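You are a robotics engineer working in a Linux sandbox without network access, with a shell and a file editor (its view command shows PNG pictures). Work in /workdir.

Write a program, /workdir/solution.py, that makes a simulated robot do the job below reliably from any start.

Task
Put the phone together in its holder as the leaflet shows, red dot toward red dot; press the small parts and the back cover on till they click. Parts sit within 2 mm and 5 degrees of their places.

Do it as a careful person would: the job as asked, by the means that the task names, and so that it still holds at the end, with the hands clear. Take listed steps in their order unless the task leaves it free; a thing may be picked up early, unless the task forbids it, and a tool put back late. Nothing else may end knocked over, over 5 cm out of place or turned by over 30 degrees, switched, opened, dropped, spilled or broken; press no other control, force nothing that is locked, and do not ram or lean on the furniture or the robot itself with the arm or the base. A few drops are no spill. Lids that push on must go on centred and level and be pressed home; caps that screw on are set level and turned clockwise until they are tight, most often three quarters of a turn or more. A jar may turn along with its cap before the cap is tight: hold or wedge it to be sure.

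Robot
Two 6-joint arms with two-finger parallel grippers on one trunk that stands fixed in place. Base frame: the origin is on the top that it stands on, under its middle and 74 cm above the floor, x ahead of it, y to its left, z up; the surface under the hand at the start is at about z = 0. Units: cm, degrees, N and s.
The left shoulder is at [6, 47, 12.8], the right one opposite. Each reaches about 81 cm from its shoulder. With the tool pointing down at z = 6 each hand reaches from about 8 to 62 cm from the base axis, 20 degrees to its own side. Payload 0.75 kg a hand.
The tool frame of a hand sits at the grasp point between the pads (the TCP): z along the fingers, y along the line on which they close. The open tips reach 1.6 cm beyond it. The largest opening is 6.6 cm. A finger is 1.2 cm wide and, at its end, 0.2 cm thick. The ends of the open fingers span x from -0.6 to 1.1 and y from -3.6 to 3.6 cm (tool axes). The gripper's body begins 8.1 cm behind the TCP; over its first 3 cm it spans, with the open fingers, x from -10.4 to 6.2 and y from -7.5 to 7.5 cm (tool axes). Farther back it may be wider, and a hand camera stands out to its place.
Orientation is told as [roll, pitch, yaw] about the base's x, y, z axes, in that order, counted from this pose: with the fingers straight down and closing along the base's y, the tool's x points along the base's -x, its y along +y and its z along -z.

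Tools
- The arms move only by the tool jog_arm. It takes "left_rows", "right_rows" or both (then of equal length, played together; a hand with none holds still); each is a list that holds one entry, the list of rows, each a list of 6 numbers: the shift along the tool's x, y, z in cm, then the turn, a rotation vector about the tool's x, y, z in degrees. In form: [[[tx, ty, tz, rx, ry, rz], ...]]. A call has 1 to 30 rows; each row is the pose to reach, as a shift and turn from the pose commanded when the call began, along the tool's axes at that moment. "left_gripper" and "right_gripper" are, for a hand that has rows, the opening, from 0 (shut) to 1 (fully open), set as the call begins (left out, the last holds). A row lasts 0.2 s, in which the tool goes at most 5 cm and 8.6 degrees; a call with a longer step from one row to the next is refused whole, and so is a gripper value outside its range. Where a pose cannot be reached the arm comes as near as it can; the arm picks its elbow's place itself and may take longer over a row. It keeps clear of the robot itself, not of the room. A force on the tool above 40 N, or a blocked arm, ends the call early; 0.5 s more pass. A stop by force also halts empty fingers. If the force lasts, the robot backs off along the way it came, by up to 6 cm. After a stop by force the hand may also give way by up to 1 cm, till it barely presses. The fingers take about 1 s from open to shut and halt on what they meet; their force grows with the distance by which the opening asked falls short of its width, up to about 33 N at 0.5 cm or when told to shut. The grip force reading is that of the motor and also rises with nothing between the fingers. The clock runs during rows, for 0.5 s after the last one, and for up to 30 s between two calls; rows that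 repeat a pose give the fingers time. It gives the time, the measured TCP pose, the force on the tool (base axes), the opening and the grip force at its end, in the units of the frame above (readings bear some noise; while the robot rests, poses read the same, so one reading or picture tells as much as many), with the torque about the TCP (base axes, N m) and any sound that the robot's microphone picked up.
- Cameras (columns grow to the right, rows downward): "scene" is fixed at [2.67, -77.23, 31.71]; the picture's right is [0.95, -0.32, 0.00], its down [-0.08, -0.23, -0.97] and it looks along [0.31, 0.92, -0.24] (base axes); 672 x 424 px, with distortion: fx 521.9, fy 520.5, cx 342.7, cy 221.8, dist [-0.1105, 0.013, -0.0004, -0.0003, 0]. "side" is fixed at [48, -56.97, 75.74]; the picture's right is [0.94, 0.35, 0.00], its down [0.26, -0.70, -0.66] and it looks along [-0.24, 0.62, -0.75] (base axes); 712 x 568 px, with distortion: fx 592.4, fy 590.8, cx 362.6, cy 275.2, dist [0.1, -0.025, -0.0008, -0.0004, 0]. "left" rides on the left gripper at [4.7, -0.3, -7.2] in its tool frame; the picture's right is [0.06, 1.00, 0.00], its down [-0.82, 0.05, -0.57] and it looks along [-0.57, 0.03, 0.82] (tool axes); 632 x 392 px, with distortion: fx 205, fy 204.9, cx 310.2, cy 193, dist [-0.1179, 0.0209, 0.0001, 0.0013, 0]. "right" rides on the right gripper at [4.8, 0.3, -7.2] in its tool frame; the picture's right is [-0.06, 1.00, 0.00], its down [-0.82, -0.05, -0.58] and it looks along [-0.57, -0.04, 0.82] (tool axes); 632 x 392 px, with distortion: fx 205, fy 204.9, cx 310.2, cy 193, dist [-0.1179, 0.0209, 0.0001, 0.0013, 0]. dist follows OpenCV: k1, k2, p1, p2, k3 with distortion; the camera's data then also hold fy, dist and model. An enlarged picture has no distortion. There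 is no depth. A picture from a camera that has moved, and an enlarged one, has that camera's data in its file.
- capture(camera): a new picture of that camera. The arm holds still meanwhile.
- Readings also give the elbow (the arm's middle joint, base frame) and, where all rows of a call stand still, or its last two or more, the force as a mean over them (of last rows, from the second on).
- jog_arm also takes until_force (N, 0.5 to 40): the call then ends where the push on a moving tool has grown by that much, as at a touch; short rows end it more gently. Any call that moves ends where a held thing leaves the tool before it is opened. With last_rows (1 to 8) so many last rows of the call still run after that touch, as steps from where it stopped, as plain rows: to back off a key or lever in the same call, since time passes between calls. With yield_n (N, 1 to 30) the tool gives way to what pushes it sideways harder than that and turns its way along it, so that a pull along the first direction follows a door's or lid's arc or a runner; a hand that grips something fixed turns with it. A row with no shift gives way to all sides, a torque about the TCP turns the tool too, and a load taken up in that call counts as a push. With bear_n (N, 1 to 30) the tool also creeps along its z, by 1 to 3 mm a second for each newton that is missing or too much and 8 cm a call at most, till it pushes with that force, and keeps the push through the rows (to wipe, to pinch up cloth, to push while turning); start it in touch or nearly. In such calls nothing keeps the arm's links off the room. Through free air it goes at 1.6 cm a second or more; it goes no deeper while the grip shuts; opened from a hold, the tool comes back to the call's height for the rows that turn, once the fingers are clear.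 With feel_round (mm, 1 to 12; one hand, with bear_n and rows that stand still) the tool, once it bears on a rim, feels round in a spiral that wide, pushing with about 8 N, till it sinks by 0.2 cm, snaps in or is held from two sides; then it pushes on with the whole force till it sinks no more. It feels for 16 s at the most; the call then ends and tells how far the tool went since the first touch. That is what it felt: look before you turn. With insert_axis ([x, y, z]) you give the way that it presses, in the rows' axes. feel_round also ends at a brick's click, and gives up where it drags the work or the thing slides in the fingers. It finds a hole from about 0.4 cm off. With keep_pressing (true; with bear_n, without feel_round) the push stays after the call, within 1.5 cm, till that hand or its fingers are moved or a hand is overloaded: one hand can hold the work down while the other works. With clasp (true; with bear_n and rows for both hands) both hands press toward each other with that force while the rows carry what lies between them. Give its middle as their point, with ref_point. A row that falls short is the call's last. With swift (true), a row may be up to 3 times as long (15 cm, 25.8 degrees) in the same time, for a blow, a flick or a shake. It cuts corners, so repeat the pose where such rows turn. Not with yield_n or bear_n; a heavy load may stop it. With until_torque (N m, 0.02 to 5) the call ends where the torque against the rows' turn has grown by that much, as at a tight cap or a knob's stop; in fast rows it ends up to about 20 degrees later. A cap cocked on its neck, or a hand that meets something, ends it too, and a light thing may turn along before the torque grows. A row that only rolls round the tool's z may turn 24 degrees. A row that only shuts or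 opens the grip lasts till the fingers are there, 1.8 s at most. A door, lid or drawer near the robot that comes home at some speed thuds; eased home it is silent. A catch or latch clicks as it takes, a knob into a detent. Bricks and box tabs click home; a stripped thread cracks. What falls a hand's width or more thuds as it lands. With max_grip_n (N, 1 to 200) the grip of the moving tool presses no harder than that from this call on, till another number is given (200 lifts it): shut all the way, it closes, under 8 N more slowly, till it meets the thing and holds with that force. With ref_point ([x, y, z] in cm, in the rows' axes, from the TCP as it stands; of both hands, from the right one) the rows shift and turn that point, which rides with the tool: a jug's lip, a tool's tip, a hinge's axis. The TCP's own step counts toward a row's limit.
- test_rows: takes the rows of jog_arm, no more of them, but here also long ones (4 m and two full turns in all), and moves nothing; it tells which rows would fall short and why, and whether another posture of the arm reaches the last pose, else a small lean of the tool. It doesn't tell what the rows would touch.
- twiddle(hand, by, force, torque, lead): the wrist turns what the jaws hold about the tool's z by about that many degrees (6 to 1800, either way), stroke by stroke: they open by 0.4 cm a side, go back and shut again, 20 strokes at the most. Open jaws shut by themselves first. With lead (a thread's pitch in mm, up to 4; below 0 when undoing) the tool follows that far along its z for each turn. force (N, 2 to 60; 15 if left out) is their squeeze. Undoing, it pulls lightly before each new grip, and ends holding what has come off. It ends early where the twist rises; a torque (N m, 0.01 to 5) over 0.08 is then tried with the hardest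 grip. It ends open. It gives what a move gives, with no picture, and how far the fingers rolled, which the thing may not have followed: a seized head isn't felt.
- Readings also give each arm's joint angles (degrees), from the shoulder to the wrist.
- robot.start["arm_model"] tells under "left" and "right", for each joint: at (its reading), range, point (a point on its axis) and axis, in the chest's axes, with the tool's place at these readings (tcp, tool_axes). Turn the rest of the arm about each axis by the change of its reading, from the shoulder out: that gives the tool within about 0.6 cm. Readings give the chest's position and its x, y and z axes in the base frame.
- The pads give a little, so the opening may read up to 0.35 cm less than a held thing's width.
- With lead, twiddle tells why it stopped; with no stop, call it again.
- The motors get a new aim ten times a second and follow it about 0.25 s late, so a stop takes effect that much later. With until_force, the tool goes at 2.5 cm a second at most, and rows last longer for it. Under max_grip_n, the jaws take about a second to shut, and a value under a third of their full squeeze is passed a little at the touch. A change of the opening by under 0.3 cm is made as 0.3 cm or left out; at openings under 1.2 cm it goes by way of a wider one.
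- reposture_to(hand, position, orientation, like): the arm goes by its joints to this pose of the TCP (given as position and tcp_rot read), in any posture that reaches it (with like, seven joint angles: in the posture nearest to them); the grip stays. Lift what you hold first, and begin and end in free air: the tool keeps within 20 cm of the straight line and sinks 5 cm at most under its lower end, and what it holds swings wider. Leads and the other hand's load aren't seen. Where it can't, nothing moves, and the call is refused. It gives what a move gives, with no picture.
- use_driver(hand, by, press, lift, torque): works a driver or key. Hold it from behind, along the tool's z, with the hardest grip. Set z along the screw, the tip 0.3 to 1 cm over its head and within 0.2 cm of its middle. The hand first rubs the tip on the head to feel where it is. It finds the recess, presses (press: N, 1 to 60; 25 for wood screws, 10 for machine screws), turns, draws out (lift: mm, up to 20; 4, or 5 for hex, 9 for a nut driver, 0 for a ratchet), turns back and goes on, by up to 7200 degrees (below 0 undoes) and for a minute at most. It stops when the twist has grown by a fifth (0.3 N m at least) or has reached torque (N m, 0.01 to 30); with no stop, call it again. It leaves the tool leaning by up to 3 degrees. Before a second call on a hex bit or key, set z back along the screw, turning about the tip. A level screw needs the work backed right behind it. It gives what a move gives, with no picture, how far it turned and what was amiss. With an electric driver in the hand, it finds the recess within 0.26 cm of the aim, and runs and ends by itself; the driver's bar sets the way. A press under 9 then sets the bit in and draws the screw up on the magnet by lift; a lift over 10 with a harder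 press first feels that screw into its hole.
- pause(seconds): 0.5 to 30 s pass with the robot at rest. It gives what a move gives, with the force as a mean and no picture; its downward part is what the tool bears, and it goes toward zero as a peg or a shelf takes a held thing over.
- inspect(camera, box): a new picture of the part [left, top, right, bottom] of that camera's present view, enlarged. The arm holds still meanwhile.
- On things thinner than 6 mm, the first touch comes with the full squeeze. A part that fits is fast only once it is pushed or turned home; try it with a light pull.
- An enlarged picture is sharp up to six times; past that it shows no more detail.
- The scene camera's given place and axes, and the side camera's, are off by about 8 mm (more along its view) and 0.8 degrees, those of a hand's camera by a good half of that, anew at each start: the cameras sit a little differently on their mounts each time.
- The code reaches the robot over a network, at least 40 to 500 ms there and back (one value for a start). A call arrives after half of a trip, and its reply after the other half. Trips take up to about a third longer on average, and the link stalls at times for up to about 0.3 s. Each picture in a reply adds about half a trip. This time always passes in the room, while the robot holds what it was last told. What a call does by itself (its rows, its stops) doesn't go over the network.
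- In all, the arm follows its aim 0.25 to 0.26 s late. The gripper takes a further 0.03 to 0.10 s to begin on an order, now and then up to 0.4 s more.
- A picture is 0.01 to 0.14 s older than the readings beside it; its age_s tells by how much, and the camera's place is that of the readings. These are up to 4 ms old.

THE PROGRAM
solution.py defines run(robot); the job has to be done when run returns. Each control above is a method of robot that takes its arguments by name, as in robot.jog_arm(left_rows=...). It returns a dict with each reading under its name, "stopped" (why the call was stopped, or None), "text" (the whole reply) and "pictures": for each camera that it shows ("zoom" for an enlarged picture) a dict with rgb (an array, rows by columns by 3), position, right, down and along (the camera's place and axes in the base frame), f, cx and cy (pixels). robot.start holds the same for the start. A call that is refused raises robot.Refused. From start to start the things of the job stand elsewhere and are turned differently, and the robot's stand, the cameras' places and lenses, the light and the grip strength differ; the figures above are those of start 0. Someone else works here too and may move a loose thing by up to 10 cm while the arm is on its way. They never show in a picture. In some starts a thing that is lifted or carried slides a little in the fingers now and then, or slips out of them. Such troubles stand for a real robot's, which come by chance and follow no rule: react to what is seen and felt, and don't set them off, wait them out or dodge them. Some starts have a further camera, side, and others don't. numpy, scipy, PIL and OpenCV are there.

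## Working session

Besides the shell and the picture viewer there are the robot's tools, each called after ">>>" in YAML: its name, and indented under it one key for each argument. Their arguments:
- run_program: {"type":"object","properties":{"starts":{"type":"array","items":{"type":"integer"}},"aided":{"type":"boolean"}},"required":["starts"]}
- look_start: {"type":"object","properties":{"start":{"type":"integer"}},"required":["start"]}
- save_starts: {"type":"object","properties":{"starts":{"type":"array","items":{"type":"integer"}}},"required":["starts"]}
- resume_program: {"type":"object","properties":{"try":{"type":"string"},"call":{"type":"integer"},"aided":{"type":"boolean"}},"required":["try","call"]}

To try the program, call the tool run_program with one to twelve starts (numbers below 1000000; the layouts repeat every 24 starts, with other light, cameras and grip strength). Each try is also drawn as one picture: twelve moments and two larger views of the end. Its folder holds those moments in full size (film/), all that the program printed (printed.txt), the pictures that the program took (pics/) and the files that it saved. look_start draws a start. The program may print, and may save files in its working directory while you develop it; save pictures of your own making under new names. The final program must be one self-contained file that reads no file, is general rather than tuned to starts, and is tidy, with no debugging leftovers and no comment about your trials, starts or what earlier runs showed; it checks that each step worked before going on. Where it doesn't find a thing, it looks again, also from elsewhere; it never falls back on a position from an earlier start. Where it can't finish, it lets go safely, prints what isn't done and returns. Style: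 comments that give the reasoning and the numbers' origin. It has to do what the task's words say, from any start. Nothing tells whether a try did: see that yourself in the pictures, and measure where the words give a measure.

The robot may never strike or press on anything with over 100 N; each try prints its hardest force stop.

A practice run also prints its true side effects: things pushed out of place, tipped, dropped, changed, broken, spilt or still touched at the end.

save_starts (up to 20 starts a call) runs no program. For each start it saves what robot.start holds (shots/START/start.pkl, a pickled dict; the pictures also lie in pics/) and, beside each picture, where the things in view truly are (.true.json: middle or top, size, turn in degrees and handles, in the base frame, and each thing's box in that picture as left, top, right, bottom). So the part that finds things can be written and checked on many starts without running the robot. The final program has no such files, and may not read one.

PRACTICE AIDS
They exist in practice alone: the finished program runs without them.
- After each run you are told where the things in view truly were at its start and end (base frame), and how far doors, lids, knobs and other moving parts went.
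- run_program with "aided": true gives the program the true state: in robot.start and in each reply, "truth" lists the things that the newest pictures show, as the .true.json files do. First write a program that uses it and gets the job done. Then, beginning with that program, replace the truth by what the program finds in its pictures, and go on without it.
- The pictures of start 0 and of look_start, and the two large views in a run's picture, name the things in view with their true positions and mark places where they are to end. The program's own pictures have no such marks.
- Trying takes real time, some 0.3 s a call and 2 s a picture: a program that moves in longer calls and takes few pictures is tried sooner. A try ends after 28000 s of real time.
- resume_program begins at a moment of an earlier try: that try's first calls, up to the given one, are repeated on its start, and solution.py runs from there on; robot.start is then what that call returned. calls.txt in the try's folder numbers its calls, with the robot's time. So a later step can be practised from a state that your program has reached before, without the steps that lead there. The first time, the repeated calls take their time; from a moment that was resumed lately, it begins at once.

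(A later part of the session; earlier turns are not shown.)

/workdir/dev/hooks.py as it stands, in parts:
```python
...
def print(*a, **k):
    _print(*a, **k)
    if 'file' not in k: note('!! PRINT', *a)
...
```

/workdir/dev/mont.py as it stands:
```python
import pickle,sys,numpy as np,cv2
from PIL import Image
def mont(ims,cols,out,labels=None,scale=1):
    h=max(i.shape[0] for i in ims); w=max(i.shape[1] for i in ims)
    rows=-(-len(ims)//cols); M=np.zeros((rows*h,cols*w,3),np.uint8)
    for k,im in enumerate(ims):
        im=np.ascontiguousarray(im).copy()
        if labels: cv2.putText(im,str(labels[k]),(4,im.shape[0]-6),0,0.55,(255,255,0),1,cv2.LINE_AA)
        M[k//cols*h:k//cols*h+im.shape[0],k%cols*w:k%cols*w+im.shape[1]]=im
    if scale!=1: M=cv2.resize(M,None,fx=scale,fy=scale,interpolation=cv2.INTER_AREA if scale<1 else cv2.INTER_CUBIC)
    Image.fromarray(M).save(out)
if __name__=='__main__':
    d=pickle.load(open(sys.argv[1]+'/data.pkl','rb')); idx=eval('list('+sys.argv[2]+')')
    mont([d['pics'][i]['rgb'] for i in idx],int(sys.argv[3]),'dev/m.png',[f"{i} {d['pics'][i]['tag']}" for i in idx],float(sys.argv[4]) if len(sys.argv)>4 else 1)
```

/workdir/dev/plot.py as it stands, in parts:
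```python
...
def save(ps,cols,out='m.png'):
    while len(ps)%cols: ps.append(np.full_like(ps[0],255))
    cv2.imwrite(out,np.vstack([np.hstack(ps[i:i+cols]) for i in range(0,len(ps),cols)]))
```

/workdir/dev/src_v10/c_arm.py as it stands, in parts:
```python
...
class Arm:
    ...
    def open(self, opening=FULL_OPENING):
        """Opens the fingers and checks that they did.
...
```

```bash
cd /workdir/dev; cat src/b_edges.py src/e_find.py
```

```text
# ---------------------------------------------------------------- edge models

# How the inside of an outline differs from its outside, as a direction in RGB. Only the sign along
# this direction is used, so the light's brightness and colour do not matter. ANY takes every step.
BLUE = np.array([-1.0, 0.0, 1.0]) / np.sqrt(2)
LIGHT = np.ones(3) / np.sqrt(3)
RED = np.array([2.0, -1.0, -1.0]) / np.sqrt(6)
GREEN = np.array([-1.0, 2.0, -1.0]) / np.sqrt(6)
WARM, DARK, ANY = -BLUE, -LIGHT, np.zeros(3)
GRAIN = 6.0  # grey levels: smaller steps are the camera's noise


def spread_over(length, step):
    count = int(np.ceil(length / step - 0.05))
    return (np.arange(count) + 0.5) / max(count, 1)


class Outline:
    """A rectangle with round corners (a circle where they meet), as points on its edge.

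    z is one height, or two for an upright side: the height of the edge that shows on the sides
    that face the camera, and on the others. That is (foot, top) for a block, (top, foot) for a pit.
    """

    def __init__(self, x, y, length, width, radius, z, contrast, step=0.1, corners=True):
        a, b = length / 2 - radius, width / 2 - radius
        spots, normals = [], []
        for k, (cx, cy, run) in enumerate([(a, b, b), (-a, b, a), (-a, -b, b), (a, -b, a)]):
            n = np.array([np.cos(k * np.pi / 2), np.sin(k * np.pi / 2)])
            for s in spread_over(2 * run, step):
                spots.append([cx, cy] + radius * n + 2 * run * s * np.array([n[1], -n[0]]))
                normals.append(n)
            for s in spread_over(radius * np.pi / 2 if corners else 0, step):
                n = np.array([np.cos((k + s) * np.pi / 2), np.sin((k + s) * np.pi / 2)])
                spots.append([cx, cy] + radius * n)
                normals.append(n)
        spots, count = np.array(spots) + [x, y], len(spots)
        self.near, self.far = (np.c_[spots, np.full(count, height)] for height in np.resize(z, 2))
        self.along = np.cross([0, 0, 1.0], np.c_[normals, np.zeros(count)])
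        self.contrast = np.tile(contrast, (count, 1))


class Edge:
    """A straight edge that, seen from above, has the thing on its left."""

    def __init__(self, start, end, contrast, step=0.1):
        run = np.subtract(end, start)
        self.near = self.far = start + np.outer(spread_over(np.linalg.norm(run), step), run)
        self.along = np.tile(run / np.linalg.norm(run), (len(self.far), 1))
        self.contrast = np.tile(contrast, (len(self.far), 1))


class Shape:
    """A rigid thing: its outlines, and boxes (x, y, length, width, foot, top) that hide others."""

    def __init__(self, outlines, boxes=()):
        self.near, self.far, self.along, self.contrast = (
            np.vstack([getattr(outline, name) for outline in outlines])
            for name in ("near", "far", "along", "contrast"))
        self.outward = np.cross(self.along, [0, 0, 1.0])
        self.half, self.top = np.abs(self.far[:, :2]).max(0), self.far[:, 2].max()
        boxes = np.reshape(boxes, (-1, 6))
        self.low = np.c_[boxes[:, :2] - boxes[:, 2:4] / 2, boxes[:, 4]]
        self.high = np.c_[boxes[:, :2] + boxes[:, 2:4] / 2, boxes[:, 5]]

    def hides(self, eye, points, margin):
        """Which points lie behind a box, seen from eye; all in this shape's own frame."""
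        ray = eye - points + 1e-9
        grow = np.outer(margin, [1, 1, 0]) - 0.015  # a box does not hide its own edges
        hidden = np.zeros(len(points), bool)
        for low, high in zip(self.low, self.high):
            t0, t1 = ((low - grow - points) / ray).T, ((high + grow - points) / ray).T
            enter, leave = np.maximum.reduce(np.minimum(t0, t1)), np.minimum.reduce(np.maximum(t0, t1))
            hidden |= (enter < leave) & (leave > 0) & (enter < 1)
        return hidden


class Thing:
    """A thing and where it is, counted from its base: another thing, an arm or the table (None).

    home is where it is expected, play how far it may be from there (3 in cm, 3 in degrees), local
    the newest measurement, and share how much of its outline that measurement found.
    """

    def __init__(self, name, shape, base=None, home=None, play=None):
        self.name, self.shape, self.share = name, shape, 0.0
        self.put(base, home, play)

    def put(self, base, home, play=None):
        self.base, self.home, self.local, self.play = base, home, home, play

    @property
    def pose(self):
        return self.local if self.base is None else self.base.pose @ self.local

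    @property
    def stack(self):
        """The thing and all that carries it, down to a board, the holder or an arm."""
        if isinstance(self.base, Thing):
            return [self, *self.base.stack]
        return [self] if self.base is None else [self, self.base]

    @property
    def site(self):
        return self.stack[-1]

    def corners(self, margin):
        return rectangle(self.pose, *self.shape.half + margin)


def rectangle(T, half_length, half_width):
    return apply(T, [[i * half_length, j * half_width, 0] for i in (1, -1) for j in (1, -1)])


# ---------------------------------------------------------------- pictures

class View:
    """An enlarged picture, which has no distortion, and the pose that its camera is taken to have."""

    def __init__(self, picture, camera):
        self.rgb = np.asarray(picture["rgb"])[..., :3].astype(np.float32)
        self.f, self.centre = picture["f"], np.array([picture["cx"], picture["cy"]])
        self.pose = camera
        self.size = np.array(self.rgb.shape[1::-1])
        self.masked = np.zeros(self.rgb.shape[:2], np.uint8)

    def without(self, things):
        """This view with the outlines of these things masked."""
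        view, cover = copy.copy(self), np.zeros_like(self.masked)
        for thing in things:
            shape = thing.shape
            pixels = self.project(apply(thing.pose, np.vstack([shape.near, shape.far, shape.far * [1, 1, 0]])))
            cv2.fillConvexPoly(cover, cv2.convexHull(np.clip(pixels, -9999, 9999).astype(np.int32)), 1)
        view.masked = self.masked | cv2.dilate(cover, np.ones((7, 7), np.uint8))
        return view

    def local(self, points):
        return (points - self.pose[:3, 3]) @ self.pose[:3, :3]

    def project(self, points):
        local = self.local(points)
        return self.centre + self.f * local[..., :2] / np.maximum(local[..., 2:], 0.1)

    def colours(self, pixels):
        pixels = pixels.astype(np.float32)
        return cv2.remap(self.rgb, pixels[..., 0], pixels[..., 1], cv2.INTER_LINEAR,
                         borderMode=cv2.BORDER_REPLICATE)

    def free(self, pixels):
        """Which pixels lie in the picture and not on the fingers."""
        inside = ((pixels > 3) & (pixels < self.size - 4)).all(-1)
        u, v = np.moveaxis(np.where(inside[..., None], pixels, 0).round().astype(int), -1, 0)
        return inside & (self.masked[v, u] == 0)

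    def edges(self, things, others=()):
        """The visible edge points of things: place, direction, contrast and the thing's index."""
        found, eye = [], self.pose[:3, 3]
        for index, thing in enumerate(things):
            shape, T = thing.shape, thing.pose
            facing = ((apply(inv(T), eye) - shape.far) * shape.outward).sum(1) > 0
            points = apply(T, np.where(facing[:, None], shape.near, shape.far))
            found.append((points, shape.along @ T[:3, :3].T, shape.contrast, np.full(len(points), index)))
        points, along, contrast, owner = (np.concatenate(column) for column in zip(*found))
        keep = self.free(self.project(points))
        for index, thing in enumerate([*things, *others]):
            back, margin = inv(thing.pose), 0.03 * (owner[keep] != index)
            keep[keep] = ~thing.shape.hides(apply(back, eye), apply(back, points[keep]), margin)
        return points[keep], along[keep], contrast[keep], owner[keep]

    def across(self, points, along):
        """The pixels of edge points and their outward normals in the picture."""
        pixels = self.project(points)
        step = self.project(points + 0.01 * along) - pixels
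        step /= np.linalg.norm(step, axis=1, keepdims=True) + 1e-12
        return pixels, np.c_[-step[:, 1], step[:, 0]]

    def steps(self, pixels, normals, contrast, reach):
        """Where within reach (pixels) along each normal the colour steps most, and how strongly."""
        if not len(pixels):
            return np.zeros(0), np.zeros(0)
        offsets = np.arange(-reach.max() - 2.5, reach.max() + 2.6, 0.5)
        line = pixels[:, None] + offsets[:, None] * normals[:, None]
        side = np.c_[normals[:, 1], -normals[:, 0]][:, None]
        profile = sum(self.colours(line + s * side) for s in (-1.2, 0, 1.2)) / 3
        fall = (profile[:, :-4] + profile[:, 1:-3] - profile[:, 3:-1] - profile[:, 4:]) / 2
        strength = np.where(contrast.any(1)[:, None], np.einsum("nkc,nc->nk", fall, contrast),
                            np.linalg.norm(fall, axis=2))
        offsets, middle, reach = offsets[3:-3], strength[:, 1:-1], reach[:, None]
        peak = (middle >= strength[:, :-2]) & (middle > strength[:, 2:]) & (np.abs(offsets) < reach + 1)
        worth = np.where(peak & self.free(line[:, 3:-3]), np.sqrt(np.maximum(middle, 0)), 0)
        best = (worth * np.exp(-0.5 * (offsets / reach) ** 2)).argmax(1)
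        row = np.arange(len(best))
        left, mid, right = (strength[row, best + i] for i in range(3))
        fine = 0.25 * (left - right) / np.minimum(left - 2 * mid + right, -1e-6)
        return offsets[best] + np.clip(fine, -0.5, 0.5), worth[row, best] ** 2

    def match(self, things, others, reach):
        """For each visible edge point: its place and owner, how far the picture's edge lies off it
        (cm, within reach), that edge's strength, how a shift of the point counts, and a pixel's size."""
        points, along, contrast, owner = self.edges(things, others)
        pixels, normals = self.across(points, along)
        local = self.local(points)
        pixel = np.maximum(local[:, 2], 2) / self.f
        offset, strength = self.steps(pixels, normals, contrast, np.clip(reach / pixel, 2, 40))
        pull = np.c_[normals, -(normals * local[:, :2]).sum(1) / local[:, 2]] @ self.pose[:3, :3].T
        return points, owner, offset * pixel, strength, pull, pixel


def fit(views, things, loose, reaches, others=()):
    """Moves the loose things so that the outlines of things fall on the edges in the views.

    loose gives for each thing that may move its play and the frame, in its own, that this play
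    counts in. others only hide. reaches holds the search widths in cm, coarse to fine. Returns
    the share of the visible edge points that were found in the end.
    """
    prior = np.diag(1 / np.square(np.concatenate([play for play, _ in loose.values()])))
    carries = np.array([[base in thing.stack for thing in things] for base in loose])
    for reach in reaches:
        matches = [view.match(things, others, reach) for view in views]
        points, owner, offset, strength, pull, pixel = (np.concatenate(column) for column in zip(*matches))
        slopes, so_far = [], []
        for carried, (thing, (_, pivot)) in zip(carries, loose.items()):
            T = thing.pose @ pivot
            turn = np.radians(np.cross(points - T[:3, 3], pull))
            slopes.append(np.c_[pull @ T[:3, :3], turn @ T[:3, :3]] * carried[owner, None])
            so_far.append(untwist(inv(thing.home @ pivot) @ thing.local @ pivot))
        J, so_far = np.hstack(slopes), np.concatenate(so_far)
        # An edge is good to a third of a pixel and the outlines to 0.1 mm. Some 16 neighbouring
        # points share such an error, so together they count for one.
        scatter = np.hypot(pixel / 3, 0.01)
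        trust = np.clip((strength - GRAIN) / (3 * GRAIN), 0, 1) / (16 * scatter ** 2 + (reach / 4) ** 2)
        change = np.zeros(len(prior))
        for width in reach * np.geomspace(1.5, 0.35, 5):
            weight = trust * np.maximum(0, 1 - ((offset - J @ change) / np.maximum(width, 3 * scatter)) ** 2) ** 2
            change = np.linalg.solve(J.T @ (weight[:, None] * J) + prior, J.T @ (weight * offset) - prior @ so_far)
        for move, (thing, (_, pivot)) in zip(change.reshape(-1, 6), loose.items()):
            thing.local = thing.local @ pivot @ twist(move) @ inv(pivot)
    found = (np.abs(offset - J @ change) < 2.5 * scatter) & (strength > GRAIN)
    for index, thing in enumerate(things):
        thing.share = found[owner == index].sum() / max(12, (owner == index).sum())
    return found.sum() / max(12, len(found))


def likeliest_place(view, length, width, z, side):
    """Where a blue rectangle of this size lies at height z, as (score, level pose), or roughly so.

    The picture is laid flat on a grid; the score is the share of a band inside the rectangle's
    edge that is blue and of a band outside it that is not. side keeps to one half of the table.
    """
    cell = 0.5
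    xs, ys = np.arange(-5, 65, cell), np.arange(-60, 60, cell)
    grid = np.stack([*np.meshgrid(xs, ys, indexing="ij"), np.full((len(xs), len(ys)), z)], -1)
    pixels = view.project(grid)
    colour = view.colours(pixels)
    blue = (colour[..., 2] - colour[..., 0]) > 0.15 * colour.sum(-1) + 2
    flat = (np.where(blue, 1, -1) * view.free(pixels)).astype(np.float32)
    u, v = np.meshgrid(*[np.arange(-40, 41) * cell] * 2, indexing="ij")
    best = (-1, None)
    for yaw in range(-180, 0, 4):
        c, s = np.cos(np.radians(yaw)), np.sin(np.radians(yaw))
        out = np.maximum(np.abs(c * u + s * v) - length / 2, np.abs(c * v - s * u) - width / 2)
        bands = np.float32((out > -2) & (out < 0)) - np.float32((out > 0) & (out < 1.5))
        score = cv2.filter2D(flat, -1, bands, borderType=cv2.BORDER_CONSTANT) / np.abs(bands).sum()
        score[:, side * ys < 0] = -1
        i, j = np.unravel_index(score.argmax(), score.shape)
        if score[i, j] > best[0]:
            best = score[i, j], pose(xs[i], ys[j], 0, yaw)
    return best


def likely_poses(view, shape, around, span, count):
    """Level poses within span (cm) of around where a shape's edges run along edges in the picture.

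    The picture is laid flat at the heights where a thing may lie: the table, a board's pedestals
    and the phone. Directions are doubled angles, so light and dark count alike and clutter cancels.
    """
    cell = max(0.08, shape.half.max() / 30)
    arm = int(np.hypot(*shape.half) / cell) + 2
    steps = np.arange(-int(span / cell) - arm, int(span / cell) + arm + 1) * cell
    places = np.stack(np.meshgrid(around[0] + steps, around[1] + steps, indexing="ij"), -1)
    found = []
    for z in (0.2, PEDESTAL, PAD + 0.7):
        pixels = view.project(np.dstack([places, np.full(places.shape[:2], z + shape.top)]))
        gx, gy = np.gradient(cv2.GaussianBlur(view.colours(pixels), (0, 0), 1.0), axis=(0, 1))
        field = ((gx + 1j * gy) ** 2).sum(-1) / ((gx ** 2 + gy ** 2).sum(-1) + GRAIN ** 2 / 2)
        field = (field * view.free(pixels)).astype(np.complex64)
        for yaw in np.linspace(0, 360, int(np.pi * shape.half.max() / cell), endpoint=False):
            T, kernel = pose(yaw=yaw), np.zeros((2 * arm + 1,) * 2, np.complex64)
            cells = (apply(T, shape.far)[:, :2] / cell).round().astype(int) + arm
            np.add.at(kernel, tuple(cells.T), (apply(T, shape.outward) @ [1, 1j, 0]) ** 2 / len(cells))
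            score = sum(cv2.filter2D(part(field).copy(), -1, part(kernel).copy()) for part in (np.real, np.imag))
            score = score[arm:-arm, arm:-arm]
            i, j = np.unravel_index(score.argmax(), score.shape)
            found.append((score[i, j], pose(*places[i + arm, j + arm], z, yaw)))
    best = []
    for score, T in sorted(found, key=lambda candidate: -candidate[0]):
        if score > 0.2 and all(np.linalg.norm((T - other)[:2, 3]) > 1 for other in best):
            best.append(T)
    return best[:count]
```

```bash
cd /workdir/runs; ls | tail -15; for s in 16 17 19 22 23; do echo "== $s"; grep -n -B7 -A1 "lost sight" 103_start$s/log.txt | grep -v trace | cut -c1-200; done
```

```text
101_start23
101_start3
102_start0
103_start0
103_start10
103_start14
103_start16
103_start17
103_start18
103_start19
103_start20
103_start21
103_start22
103_start23
103_start3
== 16
31-[63 81s]   grip (15,) {} 6.35 14.0
32-[65 82s]   look left left 11 share 1.00 shift [ 1.31  0.25 -0.1 ] turn [-0.12  0.44  0.41] z 0.60 | fram 1.00 [-4 -4  1]
33-[68 86s]   measure frame in hand 12 share 0.99 off [-0.    0.   -0.   -0.07 -0.01  0.  ] local [-0.02  0.   -0.8 ]
34-[68 86s] == checkpoint 68 place frame cpu 2
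35-[73 92s]   measure frame in hand 13 share 0.99 off [-0.01  0.   -0.   -0.06 -0.02 -0.01] local [-0.02  0.   -0.8 ]
36-[76 95s]   measure frame in hand 14 share 0.99 off [-0.01  0.   -0.   -0.06 -0.02  0.  ] local [-0.02  0.   -0.8 ]
37:[76 95s] !! PRINT Trying again, since the left hand lost sight of the holder.
38-[78 100s] == checkpoint 78 place frame cpu 2
== 17
31-[85 106s]   grip (15,) {} 6.37 12.6
32-[87 107s]   look left left 11 share 0.99 shift [-0.08  0.23 -0.05] turn [-1.08 -2.24 -1.77] z 0.70 | fram 0.99 [-4  3  3]
33-[90 110s]   measure frame in hand 12 share 0.99 off [ 0.   -0.   -0.    0.05  0.01  0.01] local [ 0.12 -0.   -0.7 ]
34-[90 110s] == checkpoint 90 place frame cpu 2
35-[95 117s]   measure frame in hand 13 share 0.99 off [-0.01  0.   -0.    0.03  0.05  0.01] local [ 0.13 -0.   -0.7 ]
36-[98 120s]   measure frame in hand 14 share 0.98 off [-0.01  0.   -0.    0.04  0.04  0.  ] local [ 0.13 -0.   -0.7 ]
37:[98 120s] !! PRINT Trying again, since the left hand lost sight of the holder.
38-[100 125s] == checkpoint 100 place frame cpu 2
39-[104 128s]   measure frame in hand 15 share 0.99 off [-0.01 -0.   -0.    0.04  0.05 -0.01] local [ 0.13 -0.   -0.7 ]
40-[107 132s]   measure frame in hand 16 share 0.99 off [-0.01  0.   -0.    0.04  0.02 -0.01] local [ 0.13 -0.   -0.7 ]
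41:[107 132s] !! PRINT Trying again, since the left hand lost sight of the holder.
42-[109 136s] == checkpoint 109 put_back frame cpu 2
--
612-[1202 1746s]   grip (15,) {} 6.34 13.1
613-[1204 1747s]   look right right 241 share 1.00 shift [ 0.1  -0.64 -0.18] turn [-0.25  1.28 -0.82] z 0.64 | back 1.00 [ 5 -5  1]
614-[1207 1750s]   measure back cover in hand 242 share 1.00 off [-0.   -0.    0.   -0.1  -0.01 -0.01] local [-0.07 -0.   -0.76]
615-[1207 1750s] == checkpoint 1207 place back cover cpu 18
616-[1212 1756s]   measure back cover in hand 243 share 1.00 off [ 0.    0.    0.   -0.09 -0.01 -0.01] local [-0.07 -0.   -0.76]
617-[1215 1760s]   measure back cover in hand 244 share 1.00 off [ 0.    0.   -0.   -0.08  0.04  0.  ] local [-0.07 -0.   -0.76]
618:[1215 1760s] !! PRINT Trying again, since the right hand lost sight of the holder.
619-[1217 1764s] == checkpoint 1217 place back cover cpu 18
== 19
502-[948 1252s]   grip (15,) {} 6.33 12.8
503-[950 1253s]   look right right 210 share 1.00 shift [ 0.53 -0.01  0.01] turn [ 1.11  1.88 -2.78] z 0.54 | back 1.00 [-2  8  2]
504-[953 1256s]   measure back cover in hand 211 share 1.00 off [ 0.   -0.    0.01 -0.11  0.2  -0.04] local [-0.01 -0.01 -0.86]
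505-[953 1256s] == checkpoint 953 place back cover cpu 15
506-[958 1262s]   measure back cover in hand 212 share 1.00 off [ 0.01 -0.    0.01 -0.11  0.2  -0.03] local [-0.02 -0.01 -0.87]
507-[961 1265s]   measure back cover in hand 213 share 1.00 off [ 0.01 -0.    0.01 -0.17  0.17 -0.05] local [-0.02 -0.01 -0.87]
508:[961 1265s] !! PRINT Trying again, since the right hand lost sight of the holder.
509-[963 1270s] == checkpoint 963 place back cover cpu 16
510-[967 1273s]   measure back cover in hand 214 share 1.00 off [ 0.01 -0.    0.01 -0.13  0.22 -0.03] local [-0.02 -0.   -0.87]
511-[970 1276s]   measure back cover in hand 215 share 1.00 off [ 0.01 -0.    0.01 -0.21  0.12 -0.07] local [-0.02 -0.   -0.87]
512:[970 1276s] !! PRINT Trying again, since the right hand lost sight of the holder.
513-[972 1280s] == checkpoint 972 put_back back cover cpu 16
== 22
474-[985 1461s]   grip (15,) {} 6.34 13.3
475-[987 1462s]   look right right 200 share 1.00 shift [ 0.52  0.14 -0.29] turn [-0.37 -2.1   1.6 ] z 0.66 | back 1.00 [-5 12 -2]
476-[990 1466s]   measure back cover in hand 201 share 1.00 off [ 0.    0.    0.    0.03  0.01 -0.02] local [-0.33 -0.01 -0.74]
477-[990 1466s] == checkpoint 990 place back cover cpu 14
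478-[995 1473s]   measure back cover in hand 202 share 1.00 off [ 0.01  0.   -0.    0.01 -0.03  0.01] local [-0.34 -0.01 -0.73]
479-[998 1477s]   measure back cover in hand 203 share 1.00 off [ 0.01  0.   -0.    0.03 -0.03  0.  ] local [-0.34 -0.01 -0.73]
480:[998 1477s] !! PRINT Trying again, since the right hand lost sight of the holder.
481-[1000 1482s] == checkpoint 1000 place back cover cpu 14
482-[1004 1486s]   measure back cover in hand 204 share 1.00 off [ 0.01  0.   -0.01  0.03 -0.04  0.01] local [-0.34 -0.01 -0.73]
483-[1007 1489s]   measure back cover in hand 205 share 1.00 off [ 0.01  0.   -0.    0.03 -0.03  0.01] local [-0.34 -0.01 -0.73]
484:[1007 1489s] !! PRINT Trying again, since the right hand lost sight of the holder.
485-[1009 1494s] == checkpoint 1009 put_back back cover cpu 14
== 23
31-[59 73s]   grip (15,) {} 6.34 12.4
32-[61 74s]   look left left 11 share 0.99 shift [ 0.17  0.29 -0.04] turn [0.69 2.09 1.57] z 0.56 | fram 0.99 [3 5 1]
33-[64 78s]   measure frame in hand 12 share 0.99 off [-0.    0.    0.   -0.02 -0.02 -0.  ] local [-0.1  -0.   -0.84]
34-[64 78s] == checkpoint 64 place frame cpu 2
35-[69 84s]   measure frame in hand 13 share 0.99 off [-0.01  0.   -0.   -0.01 -0.   -0.01] local [-0.1  -0.   -0.84]
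36-[72 87s]   measure frame in hand 14 share 0.99 off [-0.01  0.   -0.01 -0.01 -0.01 -0.01] local [-0.1  -0.   -0.83]
37:[72 87s] !! PRINT Trying again, since the left hand lost sight of the holder.
38-[74 92s] == checkpoint 74 place frame cpu 2
39-[78 95s]   measure frame in hand 15 share 0.99 off [-0.01  0.   -0.   -0.01  0.   -0.01] local [-0.1  -0.   -0.84]
40-[81 98s]   measure frame in hand 16 share 0.99 off [-0.    0.   -0.   -0.01 -0.   -0.01] local [-0.1  -0.   -0.84]
41:[81 98s] !! PRINT Trying again, since the left hand lost sight of the holder.
42-[83 102s] == checkpoint 83 put_back frame cpu 2
```

```bash
cd /workdir/runs; for s in 0 3 10 14 18 20 21; do echo "== $s"; grep -A22 "checkpoint.*place \(frame\|back\)" 103_start$s/log.txt | grep -E "checkpoint|look" | cut -c1-170; done; cd ../dev; cat ov.py | head -50
```

```text
== 0
[70 96s] == checkpoint 70 place frame cpu 2
[78 106s]   look left holder 15 share 0.62 shift [ 0.04  0.21 -0.48] turn [ 1.84 -3.6  -3.01] z 3.42
[83 111s]   look left holder 17 share 0.57 shift [ 0.04  0.21 -0.48] turn [ 1.84 -3.6  -3.02] z 2.36
[113 144s]   look left holder 19 share 0.78 shift [ 0.04  0.21 -0.48] turn [ 1.84 -3.6  -3.03] z 2.15
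[141 214s] == checkpoint 141 seat frame cpu 2
[143 215s]   look left holder 20 share 0.94 shift [ 0.04  0.21 -0.44] turn [ 1.91 -3.63 -2.99] z 3.49 | fram 0.99 [0 0 0]
[143 215s] == checkpoint 143 pick main board cpu 2
[1003 1381s] == checkpoint 1003 place back cover cpu 14
[1011 1390s]   look right holder 207 share 1.00 shift [-0.23  0.37 -0.09] turn [-0.68 -1.21  2.96] z 3.82 | fram 0.00 [0 0 0] | main 0.00 [0 0 0] | char 0.00 [0 0 0]
[1014 1393s]   look right holder 209 share 1.00 shift [-0.24  0.37 -0.1 ] turn [-0.68 -1.2   2.93] z 3.46 | fram 0.00 [0 0 0] | main 0.00 [0 0 0] | char 0.00 [0 0 0]
[1024 1405s]   look right holder 211 share 0.93 shift [-0.25  0.37 -0.1 ] turn [-0.69 -1.2   2.93] z 3.04 | fram 0.00 [0 0 0] | main 0.00 [0 0 0] | char 0.00 [0 0 0]
[1039 1421s]   look right holder 213 share 0.98 shift [-0.24  0.37 -0.1 ] turn [-0.69 -1.2   2.94] z 3.08 | fram 0.00 [0 0 0] | main 0.00 [0 0 0] | char 0.00 [0 0 0]
[1045 1431s] == checkpoint 1045 seat back cover cpu 14
[1047 1432s]   look right holder 214 share 0.91 shift [-0.22  0.33 -0.09] turn [-0.67 -1.27  2.86] z 4.24 | fram 0.00 [0 0 0] | main 0.00 [0 0 0] | char 0.00 [0 0 0] | ba
== 3
[68 83s] == checkpoint 68 place frame cpu 2
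[76 92s]   look left holder 15 share 1.00 shift [-0.38 -0.3   0.31] turn [ 2.68 -0.51 -1.03] z 3.43
[80 95s]   look left holder 17 share 0.97 shift [-0.39 -0.3   0.32] turn [ 2.68 -0.51 -1.11] z 2.35
[89 108s]   look left holder 19 share 0.94 shift [-0.39 -0.31  0.31] turn [ 2.67 -0.51 -1.13] z 2.13
[94 112s]   look left holder 21 share 0.97 shift [-0.39 -0.31  0.32] turn [ 2.67 -0.51 -1.13] z 2.09
[122 186s] == checkpoint 122 seat frame cpu 2
[124 188s]   look left holder 22 share 0.92 shift [-0.38 -0.3   0.31] turn [ 2.65 -0.51 -1.11] z 3.19 | fram 0.99 [0 0 0]
[976 1266s] == checkpoint 976 place back cover cpu 15
[984 1275s]   look right holder 211 share 1.00 shift [-0.44 -1.85 -0.04] turn [-2.56 -1.36  1.22] z 4.27 | fram 0.00 [0 0 0] | main 0.00 [0 0 0] | char 0.00 [0 0 0]
[988 1278s]   look right holder 213 share 0.99 shift [-0.47 -1.8  -0.02] turn [-2.57 -1.35  1.27] z 3.27 | fram 0.00 [0 0 0] | main 0.00 [0 0 0] | char 0.00 [0 0 0]
[994 1286s]   look right holder 215 share 0.93 shift [-0.47 -1.81 -0.01] turn [-2.58 -1.35  1.27] z 2.92 | fram 0.00 [0 0 0] | main 0.00 [0 0 0] | char 0.00 [0 0 0]
[1003 1306s] == checkpoint 1003 seat back cover cpu 15
[1005 1307s]   look right holder 216 share 0.93 shift [-0.46 -1.84 -0.01] turn [-2.67 -1.39  1.16] z 4.15 | fram 0.00 [0 0 0] | main 0.00 [0 0 0] | char 0.00 [0 0 0] | ba
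== 10
[66 81s] == checkpoint 66 place frame cpu 2
[74 90s]   look left holder 15 share 1.00 shift [-0.18  0.12 -0.25] turn [-1.53  2.54  3.2 ] z 3.48
[78 93s]   look left holder 17 share 1.00 shift [-0.16  0.12 -0.25] turn [-1.52  2.53  3.25] z 2.47
[84 109s]   look left holder 19 share 1.00 shift [-0.17  0.12 -0.25] turn [-1.52  2.54  3.26] z 2.19
[110 171s] == checkpoint 110 seat frame cpu 2
[112 172s]   look left holder 20 share 0.92 shift [-0.22  0.1  -0.23] turn [-1.44  2.5   3.09] z 3.48 | fram 0.99 [0 0 0]
[112 172s] == checkpoint 112 pick main board cpu 2
[1031 1306s] == checkpoint 1031 place back cover cpu 14
[1039 1315s]   look right holder 215 share 1.00 shift [-0.16 -0.1   0.52] turn [1.82 2.73 0.37] z 4.14 | fram 0.00 [0 0 0] | main 0.00 [0 0 0] | char 0.00 [0 0 0]
[1042 1317s]   look right holder 217 share 1.00 shift [-0.15 -0.1   0.5 ] turn [1.81 2.73 0.34] z 3.31 | fram 0.00 [0 0 0] | main 0.00 [0 0 0] | char 0.00 [0 0 0]
[1087 1368s]   look right holder 219 share 0.99 shift [-0.16 -0.1   0.5 ] turn [1.81 2.73 0.33] z 3.01 | fram 0.00 [0 0 0] | main 0.00 [0 0 0] | char 0.00 [0 0 0]
[1104 1393s] == checkpoint 1104 seat back cover cpu 14
[1106 1394s]   look right holder 220 share 0.92 shift [-0.13 -0.06  0.5 ] turn [1.79 2.55 0.29] z 4.01 | fram 0.00 [0 0 0] | main 0.00 [0 0 0] | char 0.00 [0 0 0] | back 
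== 14
[69 88s] == checkpoint 69 place frame cpu 2
[77 97s]   look left holder 15 share 0.48 shift [0.27 0.24 0.01] turn [-0.77  0.18  0.25] z 3.42
[80 99s]   look left holder 17 share 0.47 shift [0.27 0.24 0.01] turn [-0.77  0.18  0.25] z 2.41
[84 107s]   look left holder 19 share 0.53 shift [0.27 0.24 0.01] turn [-0.77  0.18  0.25] z 2.17
[112 185s] == checkpoint 112 seat frame cpu 2
[114 186s]   look left holder 20 share 0.78 shift [0.22 0.25 0.01] turn [-0.76  0.18  0.16] z 3.46 | fram 0.98 [0 0 0]
[114 186s] == checkpoint 114 pick main board cpu 2
[1152 1566s] == checkpoint 1152 place back cover cpu 18
[1160 1575s]   look right holder 228 share 1.00 shift [ 0.36  1.58 -0.16] turn [ 1.47 -1.98  1.37] z 4.37 | fram 0.00 [0 0 0] | main 0.00 [0 0 0] | char 0.00 [0 0 0]
[1163 1577s]   look right holder 230 share 0.84 shift [ 0.32  1.58 -0.15] turn [ 1.47 -1.98  1.4 ] z 3.27 | fram 0.00 [0 0 0] | main 0.00 [0 0 0] | char 0.00 [0 0 0]
[1194 1602s]   look right holder 232 share 0.65 shift [ 0.32  1.58 -0.15] turn [ 1.47 -1.98  1.4 ] z 2.96 | fram 0.00 [0 0 0] | main 0.00 [0 0 0] | char 0.00 [0 0 0]
[1208 1629s] == checkpoint 1208 seat back cover cpu 18
[1210 1630s]   look right holder 233 share 0.74 shift [ 0.28  1.6  -0.14] turn [ 1.12 -2.37  1.44] z 4.13 | fram 0.00 [0 0 0] | main 0.00 [0 0 0] | char 0.00 [0 0 0] | ba
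== 18
[82 123s] == checkpoint 82 place frame cpu 2
[90 134s]   look left holder 15 share 1.00 shift [ 0.08 -0.64  0.31] turn [-2.88  1.03  1.59] z 3.33
[94 137s]   look left holder 17 share 0.82 shift [ 0.05 -0.64  0.3 ] turn [-2.87  1.04  1.6 ] z 2.33
[102 152s]   look left holder 19 share 0.80 shift [ 0.06 -0.64  0.29] turn [-2.87  1.04  1.61] z 2.18
[109 158s]   look left holder 21 share 0.78 shift [ 0.06 -0.64  0.29] turn [-2.87  1.03  1.61] z 2.13
[140 233s] == checkpoint 140 seat frame cpu 2
[142 234s]   look left holder 22 share 0.89 shift [ 0.09 -0.67  0.34] turn [-2.85  0.99  1.47] z 3.47 | fram 0.98 [0 0 0]
[915 1299s] == checkpoint 915 place back cover cpu 15
[923 1309s]   look right holder 200 share 1.00 shift [ 0.95 -0.96  0.09] turn [-1.2   1.8  -2.98] z 3.99 | fram 0.00 [0 0 0] | main 0.00 [0 0 0] | char 0.00 [0 0 0]
[937 1321s]   look right holder 202 share 0.84 shift [ 0.93 -0.96  0.09] turn [-1.2   1.8  -2.99] z 3.36 | fram 0.00 [0 0 0] | main 0.00 [0 0 0] | char 0.00 [0 0 0]
[988 1376s]   look right holder 204 share 0.87 shift [ 0.94 -0.96  0.08] turn [-1.2   1.8  -2.99] z 3.04 | fram 0.00 [0 0 0] | main 0.00 [0 0 0] | char 0.00 [0 0 0]
[1005 1413s] == checkpoint 1005 seat back cover cpu 16
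[1007 1414s]   look right holder 205 share 0.86 shift [ 0.95 -0.97  0.07] turn [-1.25  1.83 -3.04] z 4.58 | fram 0.00 [0 0 0] | main 0.00 [0 0 0] | char 0.00 [0 0 0] | ba
== 20
[73 110s] == checkpoint 73 place frame cpu 2
[81 120s]   look left holder 15 share 1.00 shift [ 0.3   0.29 -0.04] turn [ 0.38 -0.06 -0.03] z 3.37
[84 122s]   look left holder 17 share 0.93 shift [ 0.31  0.29 -0.06] turn [ 0.38 -0.06 -0.03] z 2.40
[93 139s]   look left holder 19 share 0.84 shift [ 0.29  0.29 -0.05] turn [ 0.38 -0.06 -0.04] z 2.11
[130 175s]   look left holder 21 share 0.95 shift [ 0.29  0.29 -0.06] turn [ 0.38 -0.06 -0.05] z 2.12
[155 197s]   look left holder 23 share 0.88 shift [ 0.3   0.29 -0.05] turn [ 0.38 -0.06 -0.05] z 2.15
[949 1315s] == checkpoint 949 place back cover cpu 14
[957 1325s]   look right holder 206 share 1.00 shift [ 0.54 -0.07 -0.39] turn [-1.6  -0.32  2.21] z 4.26 | fram 0.00 [0 0 0] | main 0.00 [0 0 0] | char 0.00 [0 0 0]
[960 1327s]   look right holder 208 share 0.97 shift [ 0.54 -0.07 -0.37] turn [-1.59 -0.32  2.21] z 3.29 | fram 0.00 [0 0 0] | main 0.00 [0 0 0] | char 0.00 [0 0 0]
[981 1346s]   look right holder 210 share 0.86 shift [ 0.53 -0.07 -0.37] turn [-1.58 -0.32  2.22] z 2.97 | fram 0.00 [0 0 0] | main 0.00 [0 0 0] | char 0.00 [0 0 0]
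[994 1376s] == checkpoint 994 seat back cover cpu 15
[996 1378s]   look right holder 211 share 0.93 shift [ 0.48 -0.03 -0.33] turn [-1.45 -0.92  2.11] z 4.13 | fram 0.00 [0 0 0] | main 0.00 [0 0 0] | char 0.00 [0 0 0] | bac
== 21
[75 106s] == checkpoint 75 place frame cpu 2
[83 114s]   look left holder 15 share 1.00 shift [0.34 0.25 0.18] turn [-0.17  1.25  0.66] z 3.35
[86 116s]   look left holder 17 share 0.97 shift [0.33 0.25 0.17] turn [-0.16  1.25  0.66] z 2.33
[95 123s]   look left holder 19 share 0.93 shift [0.33 0.25 0.17] turn [-0.15  1.25  0.66] z 2.12
[138 219s] == checkpoint 138 seat frame cpu 2
[140 220s]   look left holder 20 share 0.93 shift [0.37 0.27 0.17] turn [-0.22  1.29  0.58] z 3.50 | fram 0.99 [0 0 0]
[140 220s] == checkpoint 140 pick main board cpu 2
[1195 1521s] == checkpoint 1195 place back cover cpu 16
[1203 1530s]   look right holder 228 share 1.00 shift [ 0.62 -0.51 -0.09] turn [-1.26  1.59  4.35] z 4.29 | fram 0.00 [0 0 0] | main 0.00 [0 0 0] | char 0.00 [0 0 0]
[1210 1534s]   look right holder 230 share 1.00 shift [ 0.6  -0.52 -0.07] turn [-1.29  1.59  4.37] z 3.30 | fram 0.00 [0 0 0] | main 0.00 [0 0 0] | char 0.00 [0 0 0]
[1221 1545s]   look right holder 232 share 0.85 shift [ 0.59 -0.52 -0.07] turn [-1.29  1.59  4.37] z 2.91 | fram 0.00 [0 0 0] | main 0.00 [0 0 0] | char 0.00 [0 0 0]
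[1238 1588s] == checkpoint 1238 seat back cover cpu 16
[1240 1589s]   look right holder 233 share 0.88 shift [ 0.53 -0.5  -0.09] turn [-1.42  0.99  4.42] z 4.10 | fram 0.00 [0 0 0] | main 0.00 [0 0 0] | char 0.00 [0 0 0] | ba
import sys
from lib import *
from mont import mont
ims=[]
for i in eval('list(['+sys.argv[2]+'])'):
    v,T,d=load(sys.argv[1],abs(i)); ims.append(overlay(v,[T[n] for n in d['things']],[T[n] for n in d['others']],f"{i} c{d['calls']} {d['tag']}") if i>=0 else v.rgb.astype('u1'))
mont(ims,int(sys.argv[3]) if len(sys.argv)>3 else 2,'/workdir/dev/m.png',None,float(sys.argv[4]) if len(sys.argv)>4 else 1)
```

```bash
cd /workdir/dev; cat lib.py; python3 ov.py 103_16 "14,-14,13" 3 0.6; cp m.png m1.png; python3 ov.py 103_19 "213,-213,212" 3 0.6; python3 - <<'E'
from PIL import Image
a=Image.open('m1.png');b=Image.open('m.png');c=Image.new('RGB',(max(a.width,b.width),a.height+b.height));c.paste(a,(0,0));c.paste(b,(0,a.height));c.save('m.png');print(c.size)
E
```

```text
import glob,pickle,json,os
exec(''.join(open(f).read() for f in sorted(glob.glob('/workdir/dev/src/*.py'))))
np.set_printoptions(legacy="1.25",precision=3,suppress=True,linewidth=200)
from PIL import Image
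def R(n): return glob.glob(f'/workdir/runs/{n:03d}*' if isinstance(n,int) else '/workdir/runs/%03d*'%int(n) if '_' not in n else '/workdir/runs/%03d_start%s'%(int(n.split('_')[0]),n.split('_')[1]))[0]
def cp(n,c): return pickle.load(open(f'{R(n)}/cp_{c}.pkl','rb'))
def pic(f):
    j=json.load(open(f[:-4]+'.json')); j['rgb']=np.array(Image.open(f)); return j
def zooms(n): return sorted(glob.glob(R(n)+'/pics/*zoom.png'),key=lambda f:int(os.path.basename(f).split('_')[0]))
class Fixed:
    def __init__(s,T): s.pose=T
def shapes(): return dict(SHAPES,holder=HOLDER,**{s:board(*z) for s,z in BOARDS.items()})
def load(run,i,SH=None):
    d=pickle.load(open(f'{R(run)}/ov/{i:04d}.pkl','rb')); SH=SH or shapes()
    v=View(dict(rgb=cv2.imdecode(d['jpg'],1),f=d['f'],cx=d['centre'][0],cy=d['centre'][1]),d['pose']); v.masked=cv2.imdecode(d['mask'],0)
    T={n:Thing(n,SH[n]) for n in d['T']}
    for n,(b,h,l,p) in d['T'].items(): T[n].put(None if b is None else Fixed(d['arms'][b[1:]]) if b[0]=='@' else T[b],h,p); T[n].local=l
    return v,T,d
def overlay(v,things,others=(),tag='',r=12):
    im=np.clip(v.rgb,0,255).astype('u1').copy()
    p,o,off,st,pull,pixel=v.match(things,others,.03)
    for q,f in zip(v.project(p),(abs(off)<2.5*np.hypot(pixel/3,.01))&(st>GRAIN)): cv2.circle(im,(int(q[0]*16),int(q[1]*16)),r,(0,255,0) if f else (255,0,255),-1,cv2.LINE_AA,4)
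    cv2.putText(im,tag,(4,im.shape[0]-6),0,.5,(255,255,0),1,cv2.LINE_AA); return im
(1138, 466)
```

View /workdir/dev/m.png

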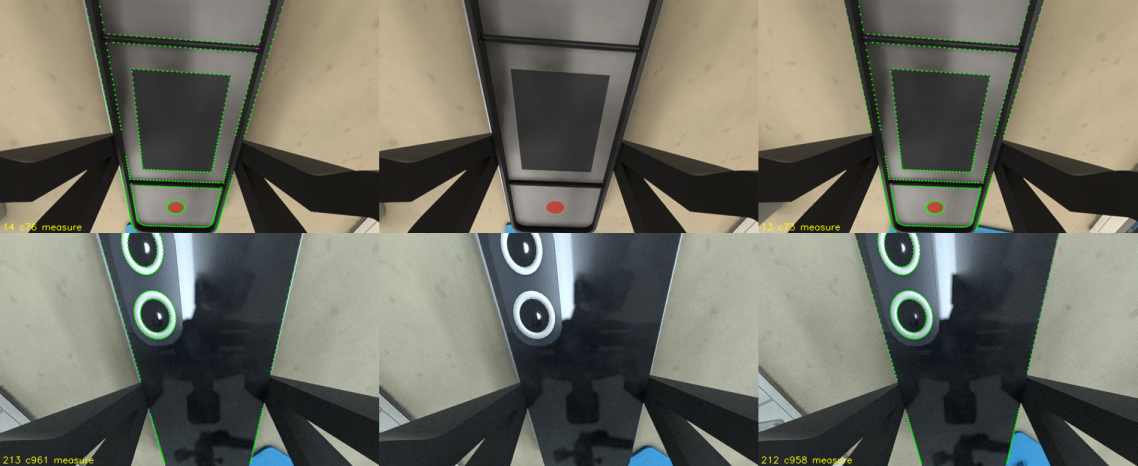

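```bash
cd /workdir/dev; cat z4.py; python3 z4.py 103 | cut -c1-220
```

```text
import sys,glob,re
import numpy as np
np.set_printoptions(precision=2,suppress=True,linewidth=200)
def arr(s): return np.array(s.split(),float)
stats={}
for f in sorted(glob.glob(f'/workdir/runs/{sys.argv[1]}_start*/log.txt')):
    ev=[];first=False;part=None
    for l in open(f):
        m=re.search(r'checkpoint \d+ (pick|place|seat) (.*) cpu',l)
        if m:
            if m[1]=='pick': ev=[]
            first=m[1]=='seat'; part=m[2]
        m=re.search(r'measure (.*) in hand \d+ share (\S+) off \[(.*?)\] local \[(.*?)\]',l)
        if m:
            o=arr(m[3]); loc=arr(m[4])
            if abs(loc[0])<5 and (np.linalg.norm(o[:3])>.08 or np.linalg.norm(o[3:])>2): ev.append(o)
        m=re.search(r'OFFSETS (.*) share (\S+) off \[(.*?)\]',l)
        if m and first:
            first=False; o=arr(m[3]); stats.setdefault(m[1],[]).append(o)
            if ev or np.hypot(*o[:2])>.1 or abs(o[5])>3 or abs(o[2])>.08: print(f.split('/')[-2],m[1],'SLID',*ev[1:][-2:],'-> off',o,m[2])
for k,v in stats.items(): v=np.array(v); print('%-16s'%k,len(v),'median',np.median(v,0),'mad',1.48*np.median(abs(v-np.median(v,0)),0))
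103_start0 charging board SLID [ 0.07 -0.   -0.22 -0.48  0.83  0.92] -> off [ 0.   -0.   -0.   -0.33 -0.11  0.69] 0.87
103_start10 loudspeaker SLID [-0.07 -0.    0.21  0.45 -0.01 -0.01] -> off [-0.02  0.    0.    0.01  0.04 -0.41] 1.00
103_start14 connector strip SLID [ 0.01  0.    0.05 10.04  0.34 -0.02] -> off [-0.    0.37  0.01 18.83  0.27 -0.62] 0.98
103_start14 connector strip SLID [ 0.01 -0.33  0.05 -0.91 -0.25  0.61] -> off [ 0.01 -0.06 -0.    0.01  0.13 -0.19] 0.98
103_start16 vibration motor SLID [ 0.02 -0.   -0.11 -0.02  1.41 -0.18] -> off [ 0.01  0.    0.    0.06 -0.    0.11] 0.98
103_start16 back cover SLID [ 0.01 -0.01 -0.27  0.03  1.74 -0.07] -> off [-0.   -0.06 -0.01 -0.07 -0.07  0.31] 0.98
103_start17 loudspeaker SLID [ 0.02  0.   -0.12  0.29 -0.63 -0.11] -> off [ 0.02 -0.02 -0.   -0.03 -0.08 -1.8 ] 0.96
103_start17 connector strip SLID [ 0.   -0.    0.03  8.65  0.63 -0.01] -> off [ 0.   -0.02 -0.   -0.03  0.2   2.96] 0.97
103_start17 back cover SLID [ 0.    0.01 -0.6   0.1   1.09 -0.03] -> off [-0.01 -0.03 -0.02  0.03 -0.   -0.09] 0.96
103_start19 main board SLID -> off [-0.03  0.06  0.29  5.85  0.1   0.1 ] 0.71
103_start20 shield SLID [-0.    0.01 -0.54  1.13  0.15  0.14] -> off [ 0.01 -0.05  0.02  0.39 -0.   -0.03] 1.00
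103_start20 battery SLID [ 0.   -0.   -0.28 -0.08  0.09 -0.01] -> off [ 0.    0.01 -0.   -0.75 -0.23 -0.56] 1.00
103_start21 main board SLID -> off [ 0.07  0.02  0.29 -0.23 -7.64  0.37] 0.79
103_start21 connector strip SLID -> off [ 0.04  0.36 -0.01 18.61  0.55 -0.74] 1.00
103_start22 main board SLID [-0.03  0.01  0.05  1.98  0.51  0.67] -> off [-0.02 -0.01 -0.   -0.    0.4  -0.37] 0.67
103_start22 large camera SLID [ 0.   -0.02 -0.17  0.75 -0.04 -0.14] -> off [ 0.01  0.03  0.    0.09  0.03 -0.25] 1.00
103_start23 loudspeaker SLID [ 0.02  0.   -0.12  0.43 -0.09 -0.12] -> off [ 0.02  0.02 -0.   -0.06 -0.1  -0.28] 1.00
103_start23 battery SLID [ 0.   -0.   -0.41 -0.1   0.35  0.02] -> off [ 0.    0.01 -0.   -0.18 -0.09 -0.11] 1.00
103_start3 back cover SLID [ 0.   -0.   -0.44 -0.16  0.77  0.15] -> off [ 0.03  0.01 -0.03  0.1  -0.07 -0.06] 0.93
frame            12 median [ 0.    0.   -0.01  0.04 -0.01 -0.01] mad [0.02 0.   0.   0.04 0.02 0.07]
main board       12 median [-0.01  0.02 -0.01  0.01  0.21  0.05] mad [0.02 0.01 0.01 0.13 0.13 0.24]
charging board   12 median [ 0.    0.   -0.01 -0.22 -0.27  0.01] mad [0.01 0.02 0.01 0.1  0.22 0.29]
large camera     12 median [ 0.   -0.01  0.    0.1  -0.01  0.03] mad [0.01 0.01 0.   0.05 0.04 0.3 ]
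small camera     12 median [ 0.01  0.    0.   -0.01  0.01  0.23] mad [0.01 0.01 0.   0.02 0.06 0.45]
shield           12 median [ 0.01 -0.01  0.02  0.42  0.01 -0.06] mad [0.01 0.01 0.   0.07 0.05 0.3 ]
vibration motor  12 median [ 0.01  0.    0.   -0.01  0.01 -0.05] mad [0.01 0.01 0.   0.02 0.04 0.29]
loudspeaker      12 median [ 0.01  0.    0.   -0.01 -0.1  -0.06] mad [0.01 0.01 0.   0.03 0.03 0.44]
battery          12 median [ 0.    0.    0.   -0.69 -0.08 -0.03] mad [0.01 0.03 0.   0.41 0.15 0.32]
connector strip  14 median [ 0.02 -0.02  0.   -0.01  0.11 -0.08] mad [0.03 0.01 0.   0.04 0.03 0.13]
back cover       12 median [ 0.01 -0.01 -0.02 -0.14 -0.09 -0.02] mad [0.03 0.02 0.01 0.29 0.1  0.14]
```

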